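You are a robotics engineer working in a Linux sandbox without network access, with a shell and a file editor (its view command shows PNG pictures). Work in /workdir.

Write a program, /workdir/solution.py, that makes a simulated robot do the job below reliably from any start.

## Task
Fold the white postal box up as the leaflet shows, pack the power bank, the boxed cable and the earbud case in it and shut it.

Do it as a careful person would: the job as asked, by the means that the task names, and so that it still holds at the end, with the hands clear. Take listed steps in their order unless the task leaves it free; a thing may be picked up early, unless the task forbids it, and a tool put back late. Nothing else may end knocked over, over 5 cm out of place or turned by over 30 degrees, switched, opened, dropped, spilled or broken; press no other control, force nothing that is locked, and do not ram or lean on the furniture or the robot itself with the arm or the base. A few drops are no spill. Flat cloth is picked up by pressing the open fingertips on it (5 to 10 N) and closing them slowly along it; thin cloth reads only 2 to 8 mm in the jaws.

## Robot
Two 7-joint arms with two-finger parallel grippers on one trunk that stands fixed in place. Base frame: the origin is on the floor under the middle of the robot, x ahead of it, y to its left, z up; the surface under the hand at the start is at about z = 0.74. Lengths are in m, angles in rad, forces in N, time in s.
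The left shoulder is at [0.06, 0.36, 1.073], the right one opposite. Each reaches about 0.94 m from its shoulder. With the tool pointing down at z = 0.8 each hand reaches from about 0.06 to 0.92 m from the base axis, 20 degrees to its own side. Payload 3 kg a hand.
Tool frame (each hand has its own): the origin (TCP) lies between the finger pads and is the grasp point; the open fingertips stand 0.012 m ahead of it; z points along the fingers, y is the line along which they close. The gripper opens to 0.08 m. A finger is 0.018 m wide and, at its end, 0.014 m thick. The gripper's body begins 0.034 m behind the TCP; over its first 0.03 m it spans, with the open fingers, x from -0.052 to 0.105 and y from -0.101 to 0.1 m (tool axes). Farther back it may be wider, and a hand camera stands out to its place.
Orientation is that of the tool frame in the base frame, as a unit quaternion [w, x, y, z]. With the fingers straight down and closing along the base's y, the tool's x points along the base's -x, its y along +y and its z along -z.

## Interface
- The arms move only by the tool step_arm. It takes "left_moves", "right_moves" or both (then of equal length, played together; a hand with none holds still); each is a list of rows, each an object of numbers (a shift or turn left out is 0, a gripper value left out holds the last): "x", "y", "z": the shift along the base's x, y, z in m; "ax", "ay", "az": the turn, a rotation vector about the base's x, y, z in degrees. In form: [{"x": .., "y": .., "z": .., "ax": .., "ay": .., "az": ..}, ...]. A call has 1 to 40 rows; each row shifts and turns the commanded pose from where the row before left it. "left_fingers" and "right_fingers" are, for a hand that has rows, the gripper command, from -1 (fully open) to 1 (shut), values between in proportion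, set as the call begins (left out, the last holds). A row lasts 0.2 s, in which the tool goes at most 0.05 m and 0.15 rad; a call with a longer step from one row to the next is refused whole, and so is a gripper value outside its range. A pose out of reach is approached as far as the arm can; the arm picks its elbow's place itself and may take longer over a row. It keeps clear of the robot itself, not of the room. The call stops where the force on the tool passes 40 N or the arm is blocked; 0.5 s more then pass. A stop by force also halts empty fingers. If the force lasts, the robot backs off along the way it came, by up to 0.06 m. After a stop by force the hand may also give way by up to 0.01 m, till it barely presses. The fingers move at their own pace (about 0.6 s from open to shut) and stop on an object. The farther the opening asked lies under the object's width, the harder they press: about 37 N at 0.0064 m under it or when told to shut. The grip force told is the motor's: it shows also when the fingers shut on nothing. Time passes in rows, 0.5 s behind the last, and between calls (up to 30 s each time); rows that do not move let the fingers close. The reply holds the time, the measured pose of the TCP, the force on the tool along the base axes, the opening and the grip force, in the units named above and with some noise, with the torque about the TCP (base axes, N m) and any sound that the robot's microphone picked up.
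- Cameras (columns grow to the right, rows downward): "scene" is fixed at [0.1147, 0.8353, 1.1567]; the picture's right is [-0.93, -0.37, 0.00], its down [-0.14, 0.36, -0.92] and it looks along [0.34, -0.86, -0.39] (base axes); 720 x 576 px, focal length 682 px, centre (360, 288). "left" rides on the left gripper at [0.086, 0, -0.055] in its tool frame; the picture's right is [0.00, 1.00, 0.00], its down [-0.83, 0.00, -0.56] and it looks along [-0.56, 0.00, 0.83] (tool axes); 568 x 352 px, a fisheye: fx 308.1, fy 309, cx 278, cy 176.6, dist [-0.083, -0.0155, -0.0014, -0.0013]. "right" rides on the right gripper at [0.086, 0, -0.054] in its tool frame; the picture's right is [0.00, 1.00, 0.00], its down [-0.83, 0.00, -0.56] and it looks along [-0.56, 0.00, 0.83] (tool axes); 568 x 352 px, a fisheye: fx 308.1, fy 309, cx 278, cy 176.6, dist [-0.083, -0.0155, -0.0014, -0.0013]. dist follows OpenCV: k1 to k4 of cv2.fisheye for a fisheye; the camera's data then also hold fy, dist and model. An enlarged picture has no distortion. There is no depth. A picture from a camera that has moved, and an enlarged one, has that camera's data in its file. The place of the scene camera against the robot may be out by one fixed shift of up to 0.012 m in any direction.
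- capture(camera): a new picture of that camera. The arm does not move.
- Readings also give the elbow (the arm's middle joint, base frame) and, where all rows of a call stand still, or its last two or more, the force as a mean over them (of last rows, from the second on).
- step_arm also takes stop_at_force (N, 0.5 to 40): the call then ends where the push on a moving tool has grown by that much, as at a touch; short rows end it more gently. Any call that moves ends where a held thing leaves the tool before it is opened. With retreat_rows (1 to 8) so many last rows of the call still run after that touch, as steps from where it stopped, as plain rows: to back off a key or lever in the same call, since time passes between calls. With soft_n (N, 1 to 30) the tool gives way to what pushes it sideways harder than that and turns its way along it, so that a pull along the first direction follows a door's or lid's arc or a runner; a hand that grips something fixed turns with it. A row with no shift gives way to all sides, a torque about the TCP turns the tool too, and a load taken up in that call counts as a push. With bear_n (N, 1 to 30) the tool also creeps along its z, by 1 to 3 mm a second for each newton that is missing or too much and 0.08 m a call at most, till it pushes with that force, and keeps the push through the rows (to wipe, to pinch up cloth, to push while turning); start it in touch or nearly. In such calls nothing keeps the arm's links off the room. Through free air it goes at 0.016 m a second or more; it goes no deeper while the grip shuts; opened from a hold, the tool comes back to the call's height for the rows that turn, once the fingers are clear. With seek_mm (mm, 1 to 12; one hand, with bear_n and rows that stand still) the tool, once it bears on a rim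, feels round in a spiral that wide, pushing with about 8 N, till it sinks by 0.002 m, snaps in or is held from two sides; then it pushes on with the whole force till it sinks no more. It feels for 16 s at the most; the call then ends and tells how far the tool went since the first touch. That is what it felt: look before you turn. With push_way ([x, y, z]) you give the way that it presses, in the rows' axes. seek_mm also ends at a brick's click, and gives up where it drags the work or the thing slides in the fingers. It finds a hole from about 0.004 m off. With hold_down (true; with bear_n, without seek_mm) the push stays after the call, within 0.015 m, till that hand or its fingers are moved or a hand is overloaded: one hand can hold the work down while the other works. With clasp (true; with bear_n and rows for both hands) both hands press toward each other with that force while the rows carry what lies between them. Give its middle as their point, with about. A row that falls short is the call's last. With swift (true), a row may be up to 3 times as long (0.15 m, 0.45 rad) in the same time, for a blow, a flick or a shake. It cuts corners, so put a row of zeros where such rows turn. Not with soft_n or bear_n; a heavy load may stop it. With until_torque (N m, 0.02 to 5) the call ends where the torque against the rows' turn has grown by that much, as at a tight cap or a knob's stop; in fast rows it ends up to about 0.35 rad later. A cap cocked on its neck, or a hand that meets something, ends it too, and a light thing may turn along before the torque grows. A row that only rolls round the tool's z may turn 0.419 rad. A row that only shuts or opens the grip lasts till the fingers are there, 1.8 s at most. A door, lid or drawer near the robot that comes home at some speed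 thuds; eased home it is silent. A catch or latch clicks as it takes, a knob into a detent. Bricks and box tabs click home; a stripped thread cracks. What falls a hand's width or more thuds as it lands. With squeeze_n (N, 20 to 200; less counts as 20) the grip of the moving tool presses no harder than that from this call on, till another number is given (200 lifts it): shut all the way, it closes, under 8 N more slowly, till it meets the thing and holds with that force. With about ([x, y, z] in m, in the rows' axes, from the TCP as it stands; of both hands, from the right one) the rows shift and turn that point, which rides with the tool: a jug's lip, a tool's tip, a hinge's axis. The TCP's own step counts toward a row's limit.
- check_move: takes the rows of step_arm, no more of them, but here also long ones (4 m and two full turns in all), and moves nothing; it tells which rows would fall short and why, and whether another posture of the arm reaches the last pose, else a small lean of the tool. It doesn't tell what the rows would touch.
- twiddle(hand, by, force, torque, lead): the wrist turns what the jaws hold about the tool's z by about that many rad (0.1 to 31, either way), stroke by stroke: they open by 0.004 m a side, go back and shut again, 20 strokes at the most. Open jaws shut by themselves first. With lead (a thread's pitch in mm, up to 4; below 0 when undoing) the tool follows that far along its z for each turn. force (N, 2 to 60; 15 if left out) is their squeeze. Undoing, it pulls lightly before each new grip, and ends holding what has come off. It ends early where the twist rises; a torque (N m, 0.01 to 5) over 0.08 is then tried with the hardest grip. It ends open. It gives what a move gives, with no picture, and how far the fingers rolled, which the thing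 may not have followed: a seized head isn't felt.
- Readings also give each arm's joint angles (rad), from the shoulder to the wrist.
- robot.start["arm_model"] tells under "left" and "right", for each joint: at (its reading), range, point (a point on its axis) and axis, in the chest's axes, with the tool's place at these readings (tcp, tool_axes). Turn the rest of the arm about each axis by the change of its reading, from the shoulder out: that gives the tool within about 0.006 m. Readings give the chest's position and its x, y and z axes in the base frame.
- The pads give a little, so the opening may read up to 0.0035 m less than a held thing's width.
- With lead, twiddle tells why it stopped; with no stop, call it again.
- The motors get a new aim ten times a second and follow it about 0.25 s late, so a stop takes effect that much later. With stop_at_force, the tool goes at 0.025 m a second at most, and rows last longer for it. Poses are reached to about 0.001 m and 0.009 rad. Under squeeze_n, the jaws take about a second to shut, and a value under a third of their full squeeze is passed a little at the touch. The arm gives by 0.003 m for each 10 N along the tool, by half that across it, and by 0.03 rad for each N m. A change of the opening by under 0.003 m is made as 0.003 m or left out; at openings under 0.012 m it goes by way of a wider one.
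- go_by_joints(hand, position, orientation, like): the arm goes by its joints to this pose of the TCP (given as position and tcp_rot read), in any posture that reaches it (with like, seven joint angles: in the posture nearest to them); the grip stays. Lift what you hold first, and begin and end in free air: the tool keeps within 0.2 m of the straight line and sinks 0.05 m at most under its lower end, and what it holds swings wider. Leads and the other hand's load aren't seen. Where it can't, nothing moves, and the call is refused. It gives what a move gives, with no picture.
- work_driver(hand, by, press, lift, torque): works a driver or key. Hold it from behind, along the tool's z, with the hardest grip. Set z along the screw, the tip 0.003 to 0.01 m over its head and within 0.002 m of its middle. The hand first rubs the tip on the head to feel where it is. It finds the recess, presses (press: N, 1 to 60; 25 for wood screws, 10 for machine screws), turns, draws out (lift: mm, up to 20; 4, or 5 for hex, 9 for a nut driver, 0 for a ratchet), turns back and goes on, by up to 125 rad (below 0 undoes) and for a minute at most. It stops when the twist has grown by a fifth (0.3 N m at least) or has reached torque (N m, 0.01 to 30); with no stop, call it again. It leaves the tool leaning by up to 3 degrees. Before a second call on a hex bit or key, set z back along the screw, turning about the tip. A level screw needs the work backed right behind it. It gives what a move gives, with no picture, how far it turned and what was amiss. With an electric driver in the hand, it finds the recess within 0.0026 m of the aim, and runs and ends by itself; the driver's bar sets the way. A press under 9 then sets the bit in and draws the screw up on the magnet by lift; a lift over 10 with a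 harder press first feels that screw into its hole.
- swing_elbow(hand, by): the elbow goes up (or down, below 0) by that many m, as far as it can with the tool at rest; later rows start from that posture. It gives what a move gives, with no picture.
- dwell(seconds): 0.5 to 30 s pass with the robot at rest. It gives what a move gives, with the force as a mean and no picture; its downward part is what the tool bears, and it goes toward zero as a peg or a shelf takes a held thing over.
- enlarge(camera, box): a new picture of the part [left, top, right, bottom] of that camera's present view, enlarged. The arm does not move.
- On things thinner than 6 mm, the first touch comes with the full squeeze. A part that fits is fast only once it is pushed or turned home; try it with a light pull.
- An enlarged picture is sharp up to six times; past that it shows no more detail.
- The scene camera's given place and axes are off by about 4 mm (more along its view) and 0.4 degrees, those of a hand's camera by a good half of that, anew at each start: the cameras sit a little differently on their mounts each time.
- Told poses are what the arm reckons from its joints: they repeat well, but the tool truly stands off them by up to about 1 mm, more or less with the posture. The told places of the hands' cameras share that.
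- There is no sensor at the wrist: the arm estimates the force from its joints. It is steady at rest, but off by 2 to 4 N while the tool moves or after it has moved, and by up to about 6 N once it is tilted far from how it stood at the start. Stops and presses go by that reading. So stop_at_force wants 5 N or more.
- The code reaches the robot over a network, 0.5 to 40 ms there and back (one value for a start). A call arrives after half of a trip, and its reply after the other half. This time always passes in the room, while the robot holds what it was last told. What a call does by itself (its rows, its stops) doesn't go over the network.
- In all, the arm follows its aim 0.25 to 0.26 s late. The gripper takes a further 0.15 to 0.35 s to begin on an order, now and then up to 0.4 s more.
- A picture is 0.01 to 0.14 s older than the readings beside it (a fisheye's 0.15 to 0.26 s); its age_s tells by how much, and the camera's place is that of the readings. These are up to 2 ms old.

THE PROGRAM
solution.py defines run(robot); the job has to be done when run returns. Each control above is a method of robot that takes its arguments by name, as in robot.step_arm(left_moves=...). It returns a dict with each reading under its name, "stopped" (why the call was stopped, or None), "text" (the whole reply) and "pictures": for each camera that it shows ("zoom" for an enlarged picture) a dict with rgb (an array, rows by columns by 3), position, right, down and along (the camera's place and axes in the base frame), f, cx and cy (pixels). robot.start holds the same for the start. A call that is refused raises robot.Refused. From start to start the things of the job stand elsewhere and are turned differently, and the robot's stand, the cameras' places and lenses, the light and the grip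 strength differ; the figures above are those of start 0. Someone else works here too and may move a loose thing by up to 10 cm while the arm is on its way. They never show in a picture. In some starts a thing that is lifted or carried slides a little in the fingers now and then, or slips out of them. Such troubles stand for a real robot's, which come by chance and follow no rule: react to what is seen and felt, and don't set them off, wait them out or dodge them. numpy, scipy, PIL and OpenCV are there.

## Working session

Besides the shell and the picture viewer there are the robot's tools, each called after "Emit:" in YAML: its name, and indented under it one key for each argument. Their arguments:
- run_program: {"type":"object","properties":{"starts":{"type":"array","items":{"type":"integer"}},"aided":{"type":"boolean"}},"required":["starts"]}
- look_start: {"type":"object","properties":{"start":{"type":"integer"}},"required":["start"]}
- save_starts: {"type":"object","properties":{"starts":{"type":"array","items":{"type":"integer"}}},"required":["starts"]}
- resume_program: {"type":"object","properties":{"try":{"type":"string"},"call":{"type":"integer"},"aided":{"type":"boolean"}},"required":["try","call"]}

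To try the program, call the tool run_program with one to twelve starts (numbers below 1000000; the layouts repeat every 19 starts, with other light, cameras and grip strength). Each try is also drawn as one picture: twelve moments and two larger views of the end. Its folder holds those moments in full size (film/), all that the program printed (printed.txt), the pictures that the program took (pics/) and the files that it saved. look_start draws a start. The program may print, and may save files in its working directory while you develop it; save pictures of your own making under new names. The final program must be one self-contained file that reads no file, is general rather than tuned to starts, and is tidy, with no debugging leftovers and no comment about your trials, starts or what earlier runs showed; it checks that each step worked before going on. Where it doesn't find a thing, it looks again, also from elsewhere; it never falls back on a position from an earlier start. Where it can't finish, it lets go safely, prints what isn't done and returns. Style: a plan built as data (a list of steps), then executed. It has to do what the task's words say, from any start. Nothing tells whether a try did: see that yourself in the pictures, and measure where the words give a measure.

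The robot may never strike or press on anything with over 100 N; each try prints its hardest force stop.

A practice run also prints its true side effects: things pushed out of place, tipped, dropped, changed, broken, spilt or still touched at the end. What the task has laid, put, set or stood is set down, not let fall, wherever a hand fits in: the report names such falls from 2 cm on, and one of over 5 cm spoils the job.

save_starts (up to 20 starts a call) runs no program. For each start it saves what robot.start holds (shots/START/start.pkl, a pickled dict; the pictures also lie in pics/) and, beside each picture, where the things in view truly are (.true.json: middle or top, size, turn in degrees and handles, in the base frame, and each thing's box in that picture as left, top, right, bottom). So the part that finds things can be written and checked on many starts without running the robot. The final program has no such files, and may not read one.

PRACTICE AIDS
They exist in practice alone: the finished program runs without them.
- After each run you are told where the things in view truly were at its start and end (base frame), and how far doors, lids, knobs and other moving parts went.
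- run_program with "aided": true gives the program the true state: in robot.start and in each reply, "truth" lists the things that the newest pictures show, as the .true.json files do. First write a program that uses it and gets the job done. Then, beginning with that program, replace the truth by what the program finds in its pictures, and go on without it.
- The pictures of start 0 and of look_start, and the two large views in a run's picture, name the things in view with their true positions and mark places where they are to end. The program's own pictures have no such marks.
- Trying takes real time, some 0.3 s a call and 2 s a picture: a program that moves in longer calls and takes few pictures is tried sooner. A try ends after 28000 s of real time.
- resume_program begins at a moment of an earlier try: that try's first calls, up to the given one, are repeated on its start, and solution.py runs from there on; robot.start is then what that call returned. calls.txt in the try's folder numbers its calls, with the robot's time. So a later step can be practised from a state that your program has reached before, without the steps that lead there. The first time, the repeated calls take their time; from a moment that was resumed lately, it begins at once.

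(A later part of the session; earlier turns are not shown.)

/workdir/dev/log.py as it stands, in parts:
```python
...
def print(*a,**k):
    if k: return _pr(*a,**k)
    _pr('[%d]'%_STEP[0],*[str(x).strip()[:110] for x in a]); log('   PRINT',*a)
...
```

Emit:
run_program:
  starts: [2,5,7,12]
  aided: true

```text
start 2: the program ran to its end; ended at 1793 s after 1417 calls; force stops 1, the hardest at 40 N; side effects: post box is still touched; picture: runs/127_start2/film.png
truly, at the start (base frame, m): white postal box middle [0.521, -0.053, 0.741], turned 4.0 degrees; power bank middle [0.603, 0.345, 0.75], turned 82.0 degrees; white postal box inside top [0.521, -0.051, 0.743], turned 4.0 degrees; boxed cable middle [0.55, -0.329, 0.75], turned 144.0 degrees; earbud case middle [0.416, -0.316, 0.75], turned 2.0 degrees; white postal box right lid wing middle [0.62, 0.152, 0.741], turned to 0.0 degrees (shut 90.0, open 0.0); white postal box lid middle [0.507, 0.14, 0.741], turned to 0.0 degrees (shut 90.0, open 0.0); white postal box lid flap middle [0.5, 0.229, 0.741], turned to 0.0 degrees (shut 90.0, open 0.0); box leaflet middle [0.806, 0.161, 0.873], turned -96.0 degrees; white postal box back wall middle [0.514, 0.046, 0.741], turned to -0.0 degrees (shut 90.0, open 0.0); white postal box right back ear middle [0.637, 0.055, 0.741], turned to 0.0 degrees (shut 90.0, open 0.0); white postal box left lid wing middle [0.393, 0.134, 0.741], turned to 0.0 degrees (shut 90.0, open 0.0); white postal box inner wall middle [0.533, -0.203, 0.741], turned to 0.0 degrees (shut 90.0, open 0.0); white postal box left front ear middle [0.406, -0.163, 0.741], turned to -0.0 degrees (shut 90.0, open 0.0); white postal box wall top middle [0.531, -0.177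, 0.741], turned to -0.0 degrees (shut 90.0, open 0.0); white postal box left back ear middle [0.39, 0.036, 0.741], turned to 0.0 degrees (shut 90.0, open 0.0)
truly, at the end (base frame, m): white postal box middle [0.482, -0.034, 0.741], turned -3.0 degrees; power bank middle [0.602, 0.385, 0.75], turned -180.0 degrees; white postal box inside top [0.482, -0.033, 0.743], turned -3.0 degrees; earbud case middle [0.404, -0.422, 0.75], turned 0.0 degrees; white postal box back wall middle [0.486, 0.065, 0.742], turned to 0.0 degrees (shut 90.0, open 0.0); white postal box left front ear middle [0.353, -0.13, 0.742], turned to 0.0 degrees (shut 90.0, open 0.0); white postal box right side middle [0.606, -0.04, 0.744], turned to 5.5 degrees (shut 90.0, open 0.0); white postal box left side middle [0.358, -0.029, 0.742], turned to 0.6 degrees (shut 90.0, open 0.0); white postal box front wall middle [0.477, -0.134, 0.742], turned to 0.0 degrees (shut 90.0, open 0.0); white postal box right back ear middle [0.61, 0.058, 0.744], turned to 0.0 degrees (shut 90.0, open 0.0); white postal box left back ear middle [0.362, 0.07, 0.742], turned to 0.1 degrees (shut 90.0, open 0.0); white postal box wall top middle [0.476, -0.159, 0.742], turned to 0.6 degrees (shut 90.0, open 0.0); white postal box inner wall middle [0.475, -0.185, 0.742], turned to 0.8 degrees (shut 90.0, open 0.0); white postal box lid middle [0.491, 0.159, 0.742], turned to -0.0 degrees (shut 90.0, open 0.0); white postal box right front ear middle [0.601, -0.142, 0.744], turned to -0.0 degrees (shut 90.0, open 0.0); white postal box right lid wing middle [0.605, 0.156, 0.742], turned to 0.1 degrees (shut 90.0, open 0.0)
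truly, parts that move: white postal box right lid wing turns from 90 (shut) to 0 (open) degrees: 0 at the start, 0 to 0.1 on the way, 0.1 at the end; white postal box lid turns from 90 (shut) to 0 (open) degrees: 0 at the start, -0.1 to 0 on the way, -0 at the end; white postal box lid flap turns from 90 (shut) to 0 (open) degrees: 0 at the start, 0 to 12.4 on the way, 0 at the end; white postal box back wall turns from 90 (shut) to 0 (open) degrees: -0 at the start, -0 to 0.1 on the way, 0 at the end; white postal box right back ear turns from 90 (shut) to 0 (open) degrees: 0 at the start, 0 to 0.1 on the way, 0 at the end; white postal box left lid wing turns from 90 (shut) to 0 (open) degrees: 0 at the start, 0 to 0.1 on the way, 0.1 at the end; white postal box inner wall turns from 90 (shut) to 0 (open) degrees: 0 at the start, 0 to 7.2 on the way, 0.8 at the end; white postal box left front ear turns from 90 (shut) to 0 (open) degrees: -0 at the start, -0 to -0 on the way, 0 at the end
101100011101S1111010 01100000101000 1111S111111111 101111101110 

[3] END call 1417 t=1793

start 5: the program ran to its end; ended at 1689 s after 1320 calls; force stops 1, the hardest at 40 N; side effects: post box is still touched; picture: runs/127_start5/film.png
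truly, at the start (base frame, m): white postal box middle [0.451, 0.046, 0.741], turned 2.0 degrees; power bank middle [0.5, 0.49, 0.75], turned 94.0 degrees; white postal box inside top [0.451, 0.047, 0.743], turned 2.0 degrees; boxed cable middle [0.575, -0.237, 0.75], turned 54.0 degrees; earbud case middle [0.457, -0.36, 0.75], turned -166.0 degrees; white postal box right lid wing middle [0.558, 0.246, 0.741], turned to 0.0 degrees (shut 90.0, open 0.0); box leaflet middle [0.844, 0.251, 0.873], turned -95.0 degrees; white postal box inner wall middle [0.457, -0.105, 0.741], turned to 0.0 degrees (shut 90.0, open 0.0); white postal box right back ear middle [0.572, 0.149, 0.741], turned to 0.0 degrees (shut 90.0, open 0.0); white postal box wall top middle [0.456, -0.079, 0.741], turned to -0.0 degrees (shut 90.0, open 0.0); white postal box right front ear middle [0.579, -0.052, 0.741], turned to -0.0 degrees (shut 90.0, open 0.0); white postal box front wall middle [0.455, -0.054, 0.741], turned to -0.0 degrees (shut 90.0, open 0.0); white postal box lid middle [0.444, 0.239, 0.741], turned to 0.0 degrees (shut 90.0, open 0.0); white postal box lid flap middle [0.441, 0.328, 0.741], turned to 0.0 degrees (shut 90.0, open 0.0); white postal box back wall middle [0.448, 0.145, 0.741], turned to -0.0 degrees (shut 90.0, open 0.0); white postal box right side middle [0.575, 0.05, 0.741], turned to 0.0 degrees (shut 90.0, open 0.0)
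truly, at the end (base frame, m): white postal box middle [0.493, -0.026, 0.741], turned -2.0 degrees; power bank middle [0.5, 0.49, 0.75], turned 94.0 degrees; white postal box inside top [0.493, -0.024, 0.743], turned -2.0 degrees; boxed cable middle [0.66, -0.377, 0.75], turned 0.0 degrees; earbud case middle [0.456, -0.425, 0.75], turned 180.0 degrees; white postal box back wall middle [0.497, 0.073, 0.742], turned to 0.0 degrees (shut 90.0, open 0.0); white postal box left front ear middle [0.366, -0.123, 0.742], turned to 0.0 degrees (shut 90.0, open 0.0); white postal box right side middle [0.617, -0.03, 0.744], turned to 6.8 degrees (shut 90.0, open 0.0); white postal box left side middle [0.369, -0.021, 0.742], turned to 0.0 degrees (shut 90.0, open 0.0); white postal box front wall middle [0.49, -0.125, 0.742], turned to 0.0 degrees (shut 90.0, open 0.0); white postal box right back ear middle [0.62, 0.069, 0.744], turned to 0.0 degrees (shut 90.0, open 0.0); white postal box left back ear middle [0.373, 0.077, 0.742], turned to 0.1 degrees (shut 90.0, open 0.0); white postal box wall top middle [0.489, -0.151, 0.742], turned to 0.6 degrees (shut 90.0, open 0.0); white postal box inner wall middle [0.488, -0.176, 0.742], turned to 0.7 degrees (shut 90.0, open 0.0); white postal box lid middle [0.5, 0.167, 0.742], turned to -0.0 degrees (shut 90.0, open 0.0); white postal box right front ear middle [0.613, -0.132, 0.744], turned to -0.0 degrees (shut 90.0, open 0.0)
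truly, parts that move: white postal box right lid wing turns from 90 (shut) to 0 (open) degrees: 0 at the start, 0 to 0.1 on the way, 0.1 at the end; white postal box inner wall turns from 90 (shut) to 0 (open) degrees: 0 at the start, 0 to 7.1 on the way, 0.7 at the end; white postal box right back ear turns from 90 (shut) to 0 (open) degrees: 0 at the start, 0 to 0.1 on the way, 0 at the end; white postal box wall top turns from 90 (shut) to 0 (open) degrees: -0 at the start, -0 to 7.6 on the way, 0.6 at the end; white postal box right front ear turns from 90 (shut) to 0 (open) degrees: -0 at the start, -0 to -0 on the way, -0 at the end; white postal box front wall turns from 90 (shut) to 0 (open) degrees: -0 at the start, -0 to 4.9 on the way, 0 at the end; white postal box lid turns from 90 (shut) to 0 (open) degrees: 0 at the start, -0.1 to 0 on the way, -0 at the end; white postal box lid flap turns from 90 (shut) to 0 (open) degrees: 0 at the start, 0 to 12.1 on the way, 0 at the end
111111111111S1111111 01100100101000 1111111S111111 111111111111 

[3] END call 1320 t=1689

start 7: the program ran to its end; ended at 1744 s after 1358 calls; force stops 1, the hardest at 40 N; side effects: post box is still touched; picture: runs/127_start7/film.png
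truly, at the start (base frame, m): white postal box middle [0.511, 0.1, 0.741], turned 178.0 degrees; power bank middle [0.564, 0.424, 0.75], turned -126.0 degrees; white postal box inside top [0.511, 0.098, 0.743], turned 178.0 degrees; boxed cable middle [0.449, -0.3, 0.75], turned -57.0 degrees; earbud case middle [0.679, -0.266, 0.75], turned -43.0 degrees; white postal box lid flap middle [0.501, -0.183, 0.741], turned to 0.0 degrees (shut 90.0, open 0.0); white postal box left lid wing middle [0.618, -0.101, 0.741], turned to 0.0 degrees (shut 90.0, open 0.0); white postal box inner wall middle [0.516, 0.25, 0.741], turned to 0.0 degrees (shut 90.0, open 0.0); white postal box lid middle [0.504, -0.094, 0.741], turned to 0.0 degrees (shut 90.0, open 0.0); white postal box wall top middle [0.516, 0.225, 0.741], turned to -0.0 degrees (shut 90.0, open 0.0); white postal box front wall middle [0.515, 0.199, 0.741], turned to -0.0 degrees (shut 90.0, open 0.0); white postal box left front ear middle [0.639, 0.197, 0.741], turned to -0.0 degrees (shut 90.0, open 0.0); white postal box right front ear middle [0.391, 0.206, 0.741], turned to -0.0 degrees (shut 90.0, open 0.0); white postal box right lid wing middle [0.39, -0.092, 0.741], turned to 0.0 degrees (shut 90.0, open 0.0); white postal box left back ear middle [0.631, -0.003, 0.741], turned to 0.0 degrees (shut 90.0, open 0.0); white postal box back wall middle [0.507, 0.0, 0.741], turned to -0.0 degrees (shut 90.0, open 0.0)
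truly, at the end (base frame, m): white postal box middle [0.502, 0.041, 0.741], turned 179.0 degrees; power bank middle [0.561, 0.446, 0.75], turned 0.0 degrees; white postal box inside top [0.502, 0.04, 0.743], turned 179.0 degrees; boxed cable middle [0.448, -0.383, 0.75], turned 180.0 degrees; earbud case middle [0.747, -0.268, 0.75], turned 180.0 degrees; white postal box back wall middle [0.501, -0.058, 0.742], turned to 0.0 degrees (shut 90.0, open 0.0); white postal box right front ear middle [0.379, 0.145, 0.742], turned to 0.0 degrees (shut 90.0, open 0.0); white postal box left side middle [0.626, 0.04, 0.744], turned to 5.1 degrees (shut 90.0, open 0.0); white postal box right side middle [0.378, 0.043, 0.742], turned to 0.0 degrees (shut 90.0, open 0.0); white postal box front wall middle [0.503, 0.141, 0.742], turned to 0.0 degrees (shut 90.0, open 0.0); white postal box left back ear middle [0.625, -0.059, 0.743], turned to 0.0 degrees (shut 90.0, open 0.0); white postal box right back ear middle [0.377, -0.056, 0.742], turned to 0.2 degrees (shut 90.0, open 0.0); white postal box wall top middle [0.504, 0.166, 0.742], turned to 0.7 degrees (shut 90.0, open 0.0); white postal box inner wall middle [0.504, 0.192, 0.742], turned to 0.9 degrees (shut 90.0, open 0.0); white postal box lid middle [0.5, -0.152, 0.742], turned to -0.0 degrees (shut 90.0, open 0.0); white postal box left front ear middle [0.627, 0.141, 0.743], turned to -0.0 degrees (shut 90.0, open 0.0)
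truly, parts that move: white postal box lid flap turns from 90 (shut) to 0 (open) degrees: 0 at the start, 0 to 14.5 on the way, 0 at the end; white postal box left lid wing turns from 90 (shut) to 0 (open) degrees: 0 at the start, 0 to 0.1 on the way, 0.1 at the end; white postal box inner wall turns from 90 (shut) to 0 (open) degrees: 0 at the start, 0 to 10.3 on the way, 0.9 at the end; white postal box lid turns from 90 (shut) to 0 (open) degrees: 0 at the start, -0.1 to 0 on the way, -0 at the end; white postal box wall top turns from 90 (shut) to 0 (open) degrees: -0 at the start, -0 to 10.5 on the way, 0.7 at the end; white postal box front wall turns from 90 (shut) to 0 (open) degrees: -0 at the start, -0 to 5.1 on the way, 0 at the end; white postal box left front ear turns from 90 (shut) to 0 (open) degrees: -0 at the start, -0 to -0 on the way, -0 at the end; white postal box right front ear turns from 90 (shut) to 0 (open) degrees: -0 at the start, -0 to -0 on the way, 0 at the end
100101100111S0111111 00100001001011 11S11111111111 111111111110 

[3] END call 1358 t=1744

start 12: the program ran to its end; ended at 1693 s after 1317 calls; force stops 2, the hardest at 40 N; side effects: post box is still touched; picture: runs/127_start12/film.png
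truly, at the start (base frame, m): white postal box middle [0.404, -0.066, 0.741], turned 4.0 degrees; power bank middle [0.445, 0.389, 0.75], turned 9.0 degrees; white postal box inside top [0.403, -0.065, 0.743], turned 4.0 degrees; boxed cable middle [0.44, -0.433, 0.75], turned -31.0 degrees; earbud case middle [0.521, -0.348, 0.75], turned -4.0 degrees; white postal box inner wall middle [0.415, -0.217, 0.741], turned to 0.0 degrees (shut 90.0, open 0.0); white postal box wall top middle [0.413, -0.191, 0.741], turned to -0.0 degrees (shut 90.0, open 0.0); white postal box front wall middle [0.411, -0.165, 0.741], turned to -0.0 degrees (shut 90.0, open 0.0); white postal box right front ear middle [0.535, -0.159, 0.741], turned to -0.0 degrees (shut 90.0, open 0.0); white postal box left front ear middle [0.287, -0.177, 0.741], turned to -0.0 degrees (shut 90.0, open 0.0); white postal box back wall middle [0.396, 0.033, 0.741], turned to -0.0 degrees (shut 90.0, open 0.0); white postal box lid middle [0.389, 0.126, 0.741], turned to 0.0 degrees (shut 90.0, open 0.0); white postal box right back ear middle [0.52, 0.041, 0.741], turned to 0.0 degrees (shut 90.0, open 0.0); white postal box right lid wing middle [0.503, 0.138, 0.741], turned to 0.0 degrees (shut 90.0, open 0.0); white postal box left back ear middle [0.273, 0.023, 0.741], turned to 0.0 degrees (shut 90.0, open 0.0); white postal box left lid wing middle [0.275, 0.121, 0.741], turned to 0.0 degrees (shut 90.0, open 0.0)
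truly, at the end (base frame, m): white postal box middle [0.375, 0.057, 0.741], turned -1.0 degrees; power bank middle [0.444, 0.495, 0.75], turned 0.0 degrees; white postal box inside top [0.375, 0.059, 0.743], turned -1.0 degrees; boxed cable middle [0.44, -0.433, 0.75], turned -31.0 degrees; earbud case middle [0.521, -0.348, 0.75], turned -4.0 degrees; white postal box back wall middle [0.377, 0.157, 0.742], turned to 0.0 degrees (shut 90.0, open 0.0); white postal box left front ear middle [0.249, -0.042, 0.742], turned to 0.0 degrees (shut 90.0, open 0.0); white postal box right side middle [0.499, 0.055, 0.742], turned to 2.1 degrees (shut 90.0, open 0.0); white postal box left side middle [0.251, 0.059, 0.741], turned to 0.0 degrees (shut 90.0, open 0.0); white postal box front wall middle [0.374, -0.042, 0.742], turned to 0.1 degrees (shut 90.0, open 0.0); white postal box right back ear middle [0.5, 0.154, 0.742], turned to 0.0 degrees (shut 90.0, open 0.0); white postal box left back ear middle [0.253, 0.158, 0.742], turned to 0.2 degrees (shut 90.0, open 0.0); white postal box wall top middle [0.373, -0.068, 0.742], turned to 0.7 degrees (shut 90.0, open 0.0); white postal box inner wall middle [0.373, -0.093, 0.742], turned to 0.8 degrees (shut 90.0, open 0.0); white postal box lid middle [0.378, 0.251, 0.742], turned to -0.0 degrees (shut 90.0, open 0.0); white postal box right front ear middle [0.497, -0.046, 0.742], turned to -0.0 degrees (shut 90.0, open 0.0)
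truly, parts that move: white postal box inner wall turns from 90 (shut) to 0 (open) degrees: 0 at the start, 0 to 10.5 on the way, 0.8 at the end; white postal box wall top turns from 90 (shut) to 0 (open) degrees: -0 at the start, -0 to 10.5 on the way, 0.7 at the end; white postal box front wall turns from 90 (shut) to 0 (open) degrees: -0 at the start, -0 to 5.4 on the way, 0.1 at the end; white postal box right front ear turns from 90 (shut) to 0 (open) degrees: -0 at the start, -0 to -0 on the way, -0 at the end; white postal box left front ear turns from 90 (shut) to 0 (open) degrees: -0 at the start, -0 to -0 on the way, 0 at the end; white postal box back wall turns from 90 (shut) to 0 (open) degrees: -0 at the start, -0 to -0 on the way, 0 at the end; white postal box lid turns from 90 (shut) to 0 (open) degrees: 0 at the start, -0.1 to 0 on the way, -0 at the end; white postal box right back ear turns from 90 (shut) to 0 (open) degrees: 0 at the start, 0 to 0 on the way, 0 at the end
1S111011111011111111 00011011010100 0011S1S1111111 11S110111011 

[3] END call 1317 t=1692
```

```bash
cd /workdir && python3 dev/tr.py 127 | grep -v "^wx\|^wz\|^Fs\|^Hz\|^wy\|^z-za" | cut -c1-220; python3 - <<'P'
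import sys; sys.argv=['','127']; __name__='x'; import io,contextlib
with contextlib.redirect_stdout(io.StringIO()): exec(open('/workdir/dev/tr.py').read())
for t in sorted(T,key=lambda t:(t['side'],t['ok'],t['tilt'],t['push'])):
    a,b=t['a'],t['b']
    if t['side']==2: print(t['run'][9:],'p%d t%.1f st%.0f r%.2f m%d in%.1f tab%.1f n%d| F%.0f,%.0f,%.0f x%.1f z%.1f wx%.1f | F%.0f,%.0f z%.1f'%(t['push'],t['tilt'],t['step'],t['ramp'],t['mode'],t['inset'],t['tab'],t['rounds'],a['F'],a['Fz'],a['Fs'],a['x']-45,a['z'],a['w'][0],b['F'],b['Fz'],b['z']),'OK'*int(t['ok']))
P
grep -h stop runs/127*/trials.jsonl | cut -c1-14,100-200
```

```text
run 127_start12: 42/56 [73, 100, 42, 83] S4 | 127_start2: 38/58 [56, 80, 28, 100] S2 | 127_start5: 49/58 [100, 100, 35, 100] S2 | 127_start7: 42/58 [75, 80, 35, 100] S2 |
side -1: 48/63 [76, 0, 0, 0] S1 | 1: 54/60 [0, 90, 0, 0] S4 | 2: 20/56 [0, 0, 35, 0] S0 | 3: 49/51 [0, 0, 0, 96] S5 |
push 13.0: 58/86 [75, 80, 28, 95] S0 | 15.0: 61/79 [77, 91, 47, 93] S1 | 17.0: 52/65 [76, 100, 33, 100] S9 |
tilt 2.5: 64/65 [100, 100, 94, 100] S0 | 4.0: 65/79 [100, 100, 13, 95] S5 | 6.0: 42/86 [46, 70, 4, 93] S5 |
step 1.2: 92/125 [64, 94, 28, 94] S7 | 2.2: 79/105 [84, 82, 42, 100] S3 |
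ramp 0.0: 86/113 [81, 92, 31, 100] S3 | 0.15: 85/117 [72, 87, 40, 90] S7 |
mode 0.0: 93/121 [77, 90, 42, 96] S5 | 1.0: 78/109 [74, 89, 28, 96] S5 |
F        -1  11.5: 72%  12.5: 81%  13.6: 63%  14.1: 90%  15.3: 70%  16.3: 80%
F        1  11.5: 80%  12.5: 80%  13.3: 80%  14.0:100%  15.3:100%  16.3:100%
F        2  11.5: 30%  12.3: 30%  13.1: 55%  13.5: 33%  14.7: 11%  15.7: 55%
F        3  11.6: 88%  12.5:100%  13.3: 88%  14.3:100%  15.6:100%  16.1:100%
Fz       -1   0.4: 72%   2.2: 72%   3.1: 63%   4.2: 90%   4.9: 80%   6.5: 80%
Fz       1  -1.4: 90%  -0.4: 80%   0.5: 90%   1.2: 90%   1.8: 90%   2.9:100%
Fz       2   0.7: 30%   3.1: 20%   3.8: 11%   4.2: 44%   4.9: 66%   6.0: 44%
Fz       3   2.0:100%   3.6:100%   4.4: 77%   4.9:100%   5.7:100%   7.2:100%
z        -1   0.9:100%   1.1:100%   1.3:100%   1.6: 50%   1.7: 60%   1.8: 40%
z        1   0.7:100%   1.2:100%   1.5: 90%   1.7: 90%   2.1: 90%   2.6: 70%
z        2   0.9: 50%   1.1: 60%   1.2: 55%   1.3: 22%   1.4:  0%   1.8: 22%
z        3   0.9:100%   1.0:100%   1.1: 88%   1.3:100%   1.5: 87%   1.8:100%
x        -1  -4.2: 81%  -2.5: 81%  -1.9: 72%  -1.4: 70%  -0.7:100%  -0.3: 50%
x        1  -5.1:100%  -4.4: 90%  -3.9: 90%  -3.3:100%  -2.8: 60%  -1.9:100%
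x        2  -3.0: 20%  -2.1: 40%  -1.7: 11%  -1.4: 33%  -0.6: 44%   0.7: 66%
x        3  -3.5: 88%  -2.4: 88%  -1.5:100%  -0.5:100%   0.1:100%   0.8:100%
inset    -1   6.0: 72%   6.9: 63%   8.1: 72%   8.6: 80%   9.7: 90%  11.7: 80%
inset    1   6.5: 90%   7.9: 90%   8.9: 70%   9.9: 90%  10.7:100%  12.3:100%
inset    2   4.7: 70%   6.2: 30%   7.2: 33%   7.8: 11%   8.6: 33%  10.2: 33%
inset    3   4.8:100%   6.0:100%   6.8:100%   7.5: 75%   8.4:100%   9.8:100%
x-xa     -1   5.1: 72%   5.9: 72%   6.4: 63%   6.9: 80%   7.3: 80%   7.9: 90%
x-xa     1   4.2: 80%   4.9: 90%   5.5: 90%   6.2: 80%   6.5:100%   7.6:100%
x-xa     2   4.5: 30%   5.3: 50%   5.8: 33%   6.1: 55%   6.7: 11%   7.7: 33%
x-xa     3   4.5: 88%   5.0: 88%   5.5:100%   6.1:100%   6.8:100%   7.6:100%
10 {'the arm stopped: stopped in row 4 (right hand): the arm was ', 'the arm stopped: row 7 (row 7: joint 6 at its end (1 is at t', 'the arm stopped: stopped in row 6 (right hand): the force on', 'the arm stopped: row 5 
2 p13 t2.5 st2 r0.00 m0 in7.6 tab0.9 n2| F11,5,0 x-1.4 z1.2 wx0.8 | F2,2 z10.8 
12 p13 t4.0 st2 r0.00 m0 in6.6 tab1.4 n3| F12,1,2 x-0.7 z1.3 wx0.7 | F-1,-2 z10.7 
7 p13 t4.0 st1 r0.00 m1 in7.3 tab1.2 n2| F12,3,0 x-1.5 z1.2 wx-0.9 | F1,-0 z9.8 
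2 p15 t4.0 st1 r0.00 m0 in9.2 tab1.0 n3| F13,5,-0 x-2.7 z0.8 wx1.0 | F-1,-1 z9.4 
2 p15 t4.0 st1 r0.15 m1 in6.2 tab1.4 n2| F14,4,2 x-1.8 z1.0 wx0.8 | F-0,1 z9.2 
5 p15 t4.0 st1 r0.00 m0 in7.5 tab1.1 n2| F14,5,2 x-1.5 z1.3 wx0.5 | F-0,0 z9.3 
5 p15 t4.0 st1 r0.15 m1 in8.6 tab1.2 n3| F15,3,-1 x-2.4 z1.1 wx0.8 | F-0,-2 z9.4 
7 p15 t4.0 st2 r0.15 m0 in8.2 tab1.1 n2| F13,0,1 x-2.0 z1.0 wx-0.8 | F1,-0 z9.3 
2 p17 t4.0 st1 r0.00 m1 in11.9 tab0.8 n4| F15,4,-2 x-4.5 z0.7 wx1.2 | F-2,-1 z9.7 
2 p17 t4.0 st1 r0.15 m1 in11.1 tab1.1 n4| F15,3,-3 x-3.4 z1.2 wx0.7 | F3,-2 z9.5 
5 p17 t4.0 st1 r0.00 m1 in9.4 tab1.2 n3| F15,4,2 x-1.9 z1.3 wx0.6 | F1,-1 z8.6 
5 p17 t4.0 st1 r0.15 m1 in7.3 tab1.4 n2| F16,4,-0 x-1.7 z1.3 wx0.9 | F1,-0 z8.9 
7 p17 t4.0 st1 r0.15 m0 in11.9 tab1.1 n4| F15,-2,-3 x-2.8 z0.7 wx-0.9 | F0,-1 z9.7 
7 p17 t4.0 st1 r0.15 m0 in10.8 tab1.1 n4| F16,6,3 x-3.0 z1.0 wx-0.7 | F-0,1 z8.6 
12 p13 t6.0 st2 r0.00 m0 in3.7 tab2.0 n1| F13,3,1 x0.7 z1.8 wx0.6 | F0,-4 z9.8 
12 p13 t6.0 st2 r0.00 m0 in5.6 tab1.8 n2| F13,4,-0 x0.7 z1.8 wx1.0 | F-0,-2 z9.1 
2 p13 t6.0 st2 r0.00 m0 in7.0 tab1.5 n2| F12,5,-1 x-2.4 z1.1 wx0.8 | F-1,-0 z10.2 
2 p13 t6.0 st2 r0.00 m1 in8.6 tab1.2 n3| F11,6,1 x-3.1 z1.3 wx0.9 | F0,1 z10.0 
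2 p13 t6.0 st2 r0.00 m1 in8.4 tab1.5 n3| F13,3,1 x-1.9 z1.4 wx1.1 | F1,-4 z10.3 
2 p13 t6.0 st1 r0.00 m1 in7.5 tab1.3 n2| F12,2,0 x-1.7 z1.4 wx1.1 | F-1,-4 z9.2 
5 p13 t6.0 st2 r0.00 m0 in6.3 tab1.6 n2| F13,4,1 x-1.7 z1.5 wx0.7 | F1,-1 z9.7 
5 p13 t6.0 st2 r0.00 m1 in8.2 tab1.6 n3| F12,4,1 x-1.5 z1.3 wx0.9 | F1,-1 z10.8 
5 p13 t6.0 st2 r0.00 m1 in7.5 tab1.8 n3| F14,4,0 x-1.8 z1.4 wx0.8 | F1,-2 z10.1 
5 p13 t6.0 st1 r0.00 m1 in6.5 tab1.7 n2| F11,5,0 x-1.5 z1.4 wx0.8 | F-1,-0 z10.0 
7 p13 t6.0 st1 r0.15 m1 in6.0 tab1.4 n2| F12,3,-1 x-1.7 z1.2 wx-0.4 | F2,-0 z9.3 
7 p13 t6.0 st1 r0.15 m0 in7.9 tab1.3 n3| F13,4,2 x-2.6 z1.4 wx-0.9 | F-2,0 z8.9 
7 p13 t6.0 st1 r0.15 m0 in8.0 tab1.3 n2| F12,6,-2 x-2.5 z1.4 wx-0.8 | F0,-0 z9.1 
7 p13 t6.0 st2 r0.00 m1 in6.4 tab1.5 n2| F12,4,-0 x-1.6 z1.3 wx-0.8 | F-1,-1 z10.1 
7 p13 t6.0 st2 r0.15 m1 in8.8 tab1.8 n3| F12,4,0 x-1.8 z1.6 wx-0.8 | F1,2 z11.0 
12 p15 t6.0 st1 r0.00 m0 in6.2 tab1.9 n2| F13,-0,1 x-0.8 z2.0 wx0.5 | F-0,-3 z9.7 
12 p15 t6.0 st2 r0.15 m1 in5.7 tab2.0 n2| F14,4,-1 x-0.3 z1.7 wx0.8 | F-0,-2 z8.8 
12 p15 t6.0 st1 r0.15 m0 in7.2 tab1.8 n2| F13,0,-0 x-0.2 z1.9 wx0.5 | F1,-2 z9.5 
2 p15 t6.0 st1 r0.15 m1 in8.9 tab1.3 n3| F14,5,-3 x-2.5 z1.3 wx1.4 | F1,-3 z9.8 
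5 p15 t6.0 st1 r0.15 m1 in7.5 tab1.4 n2| F14,4,-1 x-1.4 z1.4 wx0.9 | F1,-1 z8.5 
12 p17 t6.0 st2 r0.00 m1 in7.1 tab2.2 n2| F16,3,-0 x0.1 z1.8 wx0.9 | F0,-2 z8.8 
12 p17 t6.0 st2 r0.15 m0 in8.0 tab2.1 n3| F16,0,1 x-0.9 z1.7 wx0.7 | F0,-2 z9.1 
12 p13 t2.5 st1 r0.15 m1 in4.3 tab1.2 n1| F12,5,3 x1.2 z1.2 wx0.4 | F13,-2 z8.1 OK
2 p13 t2.5 st1 r0.00 m1 in8.2 tab0.8 n3| F13,5,-1 x-2.0 z1.1 wx0.5 | F11,-2 z7.2 OK
5 p13 t2.5 st1 r0.00 m1 in4.1 tab0.8 n1| F12,4,1 x-0.2 z1.2 wx0.2 | F11,-5 z7.7 OK
5 p13 t2.5 st2 r0.00 m0 in5.0 tab0.8 n1| F11,5,2 x-0.5 z0.9 wx0.2 | F11,-4 z7.6 OK
7 p13 t2.5 st2 r0.15 m1 in6.3 tab0.9 n2| F11,3,-1 x-0.8 z0.9 wx-0.2 | F13,-6 z9.8 OK
12 p15 t2.5 st1 r0.00 m0 in5.9 tab1.2 n2| F13,2,0 x0.4 z1.7 wx0.8 | F13,-4 z9.0 OK
12 p15 t2.5 st1 r0.00 m0 in4.9 tab1.0 n1| F13,4,4 x0.9 z1.1 wx0.4 | F12,-4 z8.7 OK
12 p15 t2.5 st2 r0.15 m1 in4.5 tab1.3 n1| F15,7,1 x0.7 z1.3 wx0.5 | F16,-5 z8.0 OK
2 p15 t2.5 st2 r0.15 m0 in6.1 tab0.7 n2| F13,3,2 x-0.8 z0.9 wx0.2 | F12,-2 z8.0 OK
2 p15 t2.5 st2 r0.15 m0 in9.6 tab0.8 n4| F14,4,1 x-1.4 z1.1 wx0.4 | F13,-2 z8.7 OK
5 p15 t2.5 st2 r0.15 m0 in7.3 tab1.2 n2| F13,2,0 x-1.3 z1.3 wx0.3 | F16,-2 z7.7 OK
5 p15 t2.5 st2 r0.15 m0 in7.1 tab0.8 n3| F14,5,0 x-1.1 z1.2 wx0.6 | F15,-2 z8.4 OK
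7 p15 t2.5 st1 r0.00 m0 in8.1 tab0.6 n2| F13,6,-2 x-2.5 z0.8 wx-0.2 | F14,-1 z8.1 OK
2 p17 t2.5 st2 r0.15 m1 in9.4 tab0.6 n4| F16,5,-1 x-2.0 z1.0 wx0.5 | F17,-1 z7.2 OK
5 p17 t2.5 st2 r0.15 m1 in8.9 tab0.9 n3| F15,5,3 x-1.9 z0.9 wx0.3 | F16,-0 z7.6 OK
7 p17 t2.5 st1 r0.00 m0 in8.5 tab0.9 n2| F16,5,1 x-2.5 z1.1 wx-0.6 | F14,-3 z8.9 OK
7 p17 t2.5 st2 r0.15 m1 in8.8 tab0.9 n3| F16,6,-3 x-1.6 z1.2 wx-0.5 | F17,-0 z8.4 OK
7 p13 t4.0 st2 r0.00 m0 in7.1 tab1.0 n2| F13,4,-0 x-2.0 z1.1 wx-0.8 | F13,-2 z7.8 OK
12 p15 t4.0 st2 r0.15 m0 in5.0 tab1.3 n1| F13,4,1 x0.7 z1.4 wx0.7 | F15,-4 z8.3 OK
12 p13 t6.0 st1 r0.00 m0 in3.7 tab1.9 n1| F11,2,-1 x0.7 z2.1 wx0.7 | F12,-5 z8.8 OK
{"side": -1, ": "the arm stopped: stopped in row 4 (right hand): the arm was blocked (arm near the robot's "}
{"side": 3, "p: "the arm stopped: stopped in row 2 (left hand): the force on the tool passed its limit at 4"}
{"side": 3, "p: "the arm stopped: stopped in row 2 (left hand): the force on the tool passed its limit at 4"}
{"side": 1, "p: "the arm stopped: row 7 (row 7: joint 6 at its end (1 is at the shoulder); short by 0.0 m a"}
{"side": 1, "p "the arm stopped: row 5 (row 5: joint 5, 6 at its end (1 is at the shoulder); short by 0.03"}
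{"side": 3, "p: "the arm stopped: stopped in row 2 (left hand): the force on the tool passed its limit at 4"}
{"side": 1, "p "the arm stopped: row 5 (row 5: joint 5, 6 at its end (1 is at the shoulder); short by 0.03"}
{"side": 3, "p: "the arm stopped: stopped in row 1 (left hand): the force on the tool passed its limit at 4"}
{"side": 1, "p: "the arm stopped: row 5 (row 5: joint 5, 6 at its end (1 is at the shoulder); short by 0.03"}
{"side": 3, "p: "the arm stopped: stopped in row 6 (right hand): the force on the tool passed its limit at "}
```

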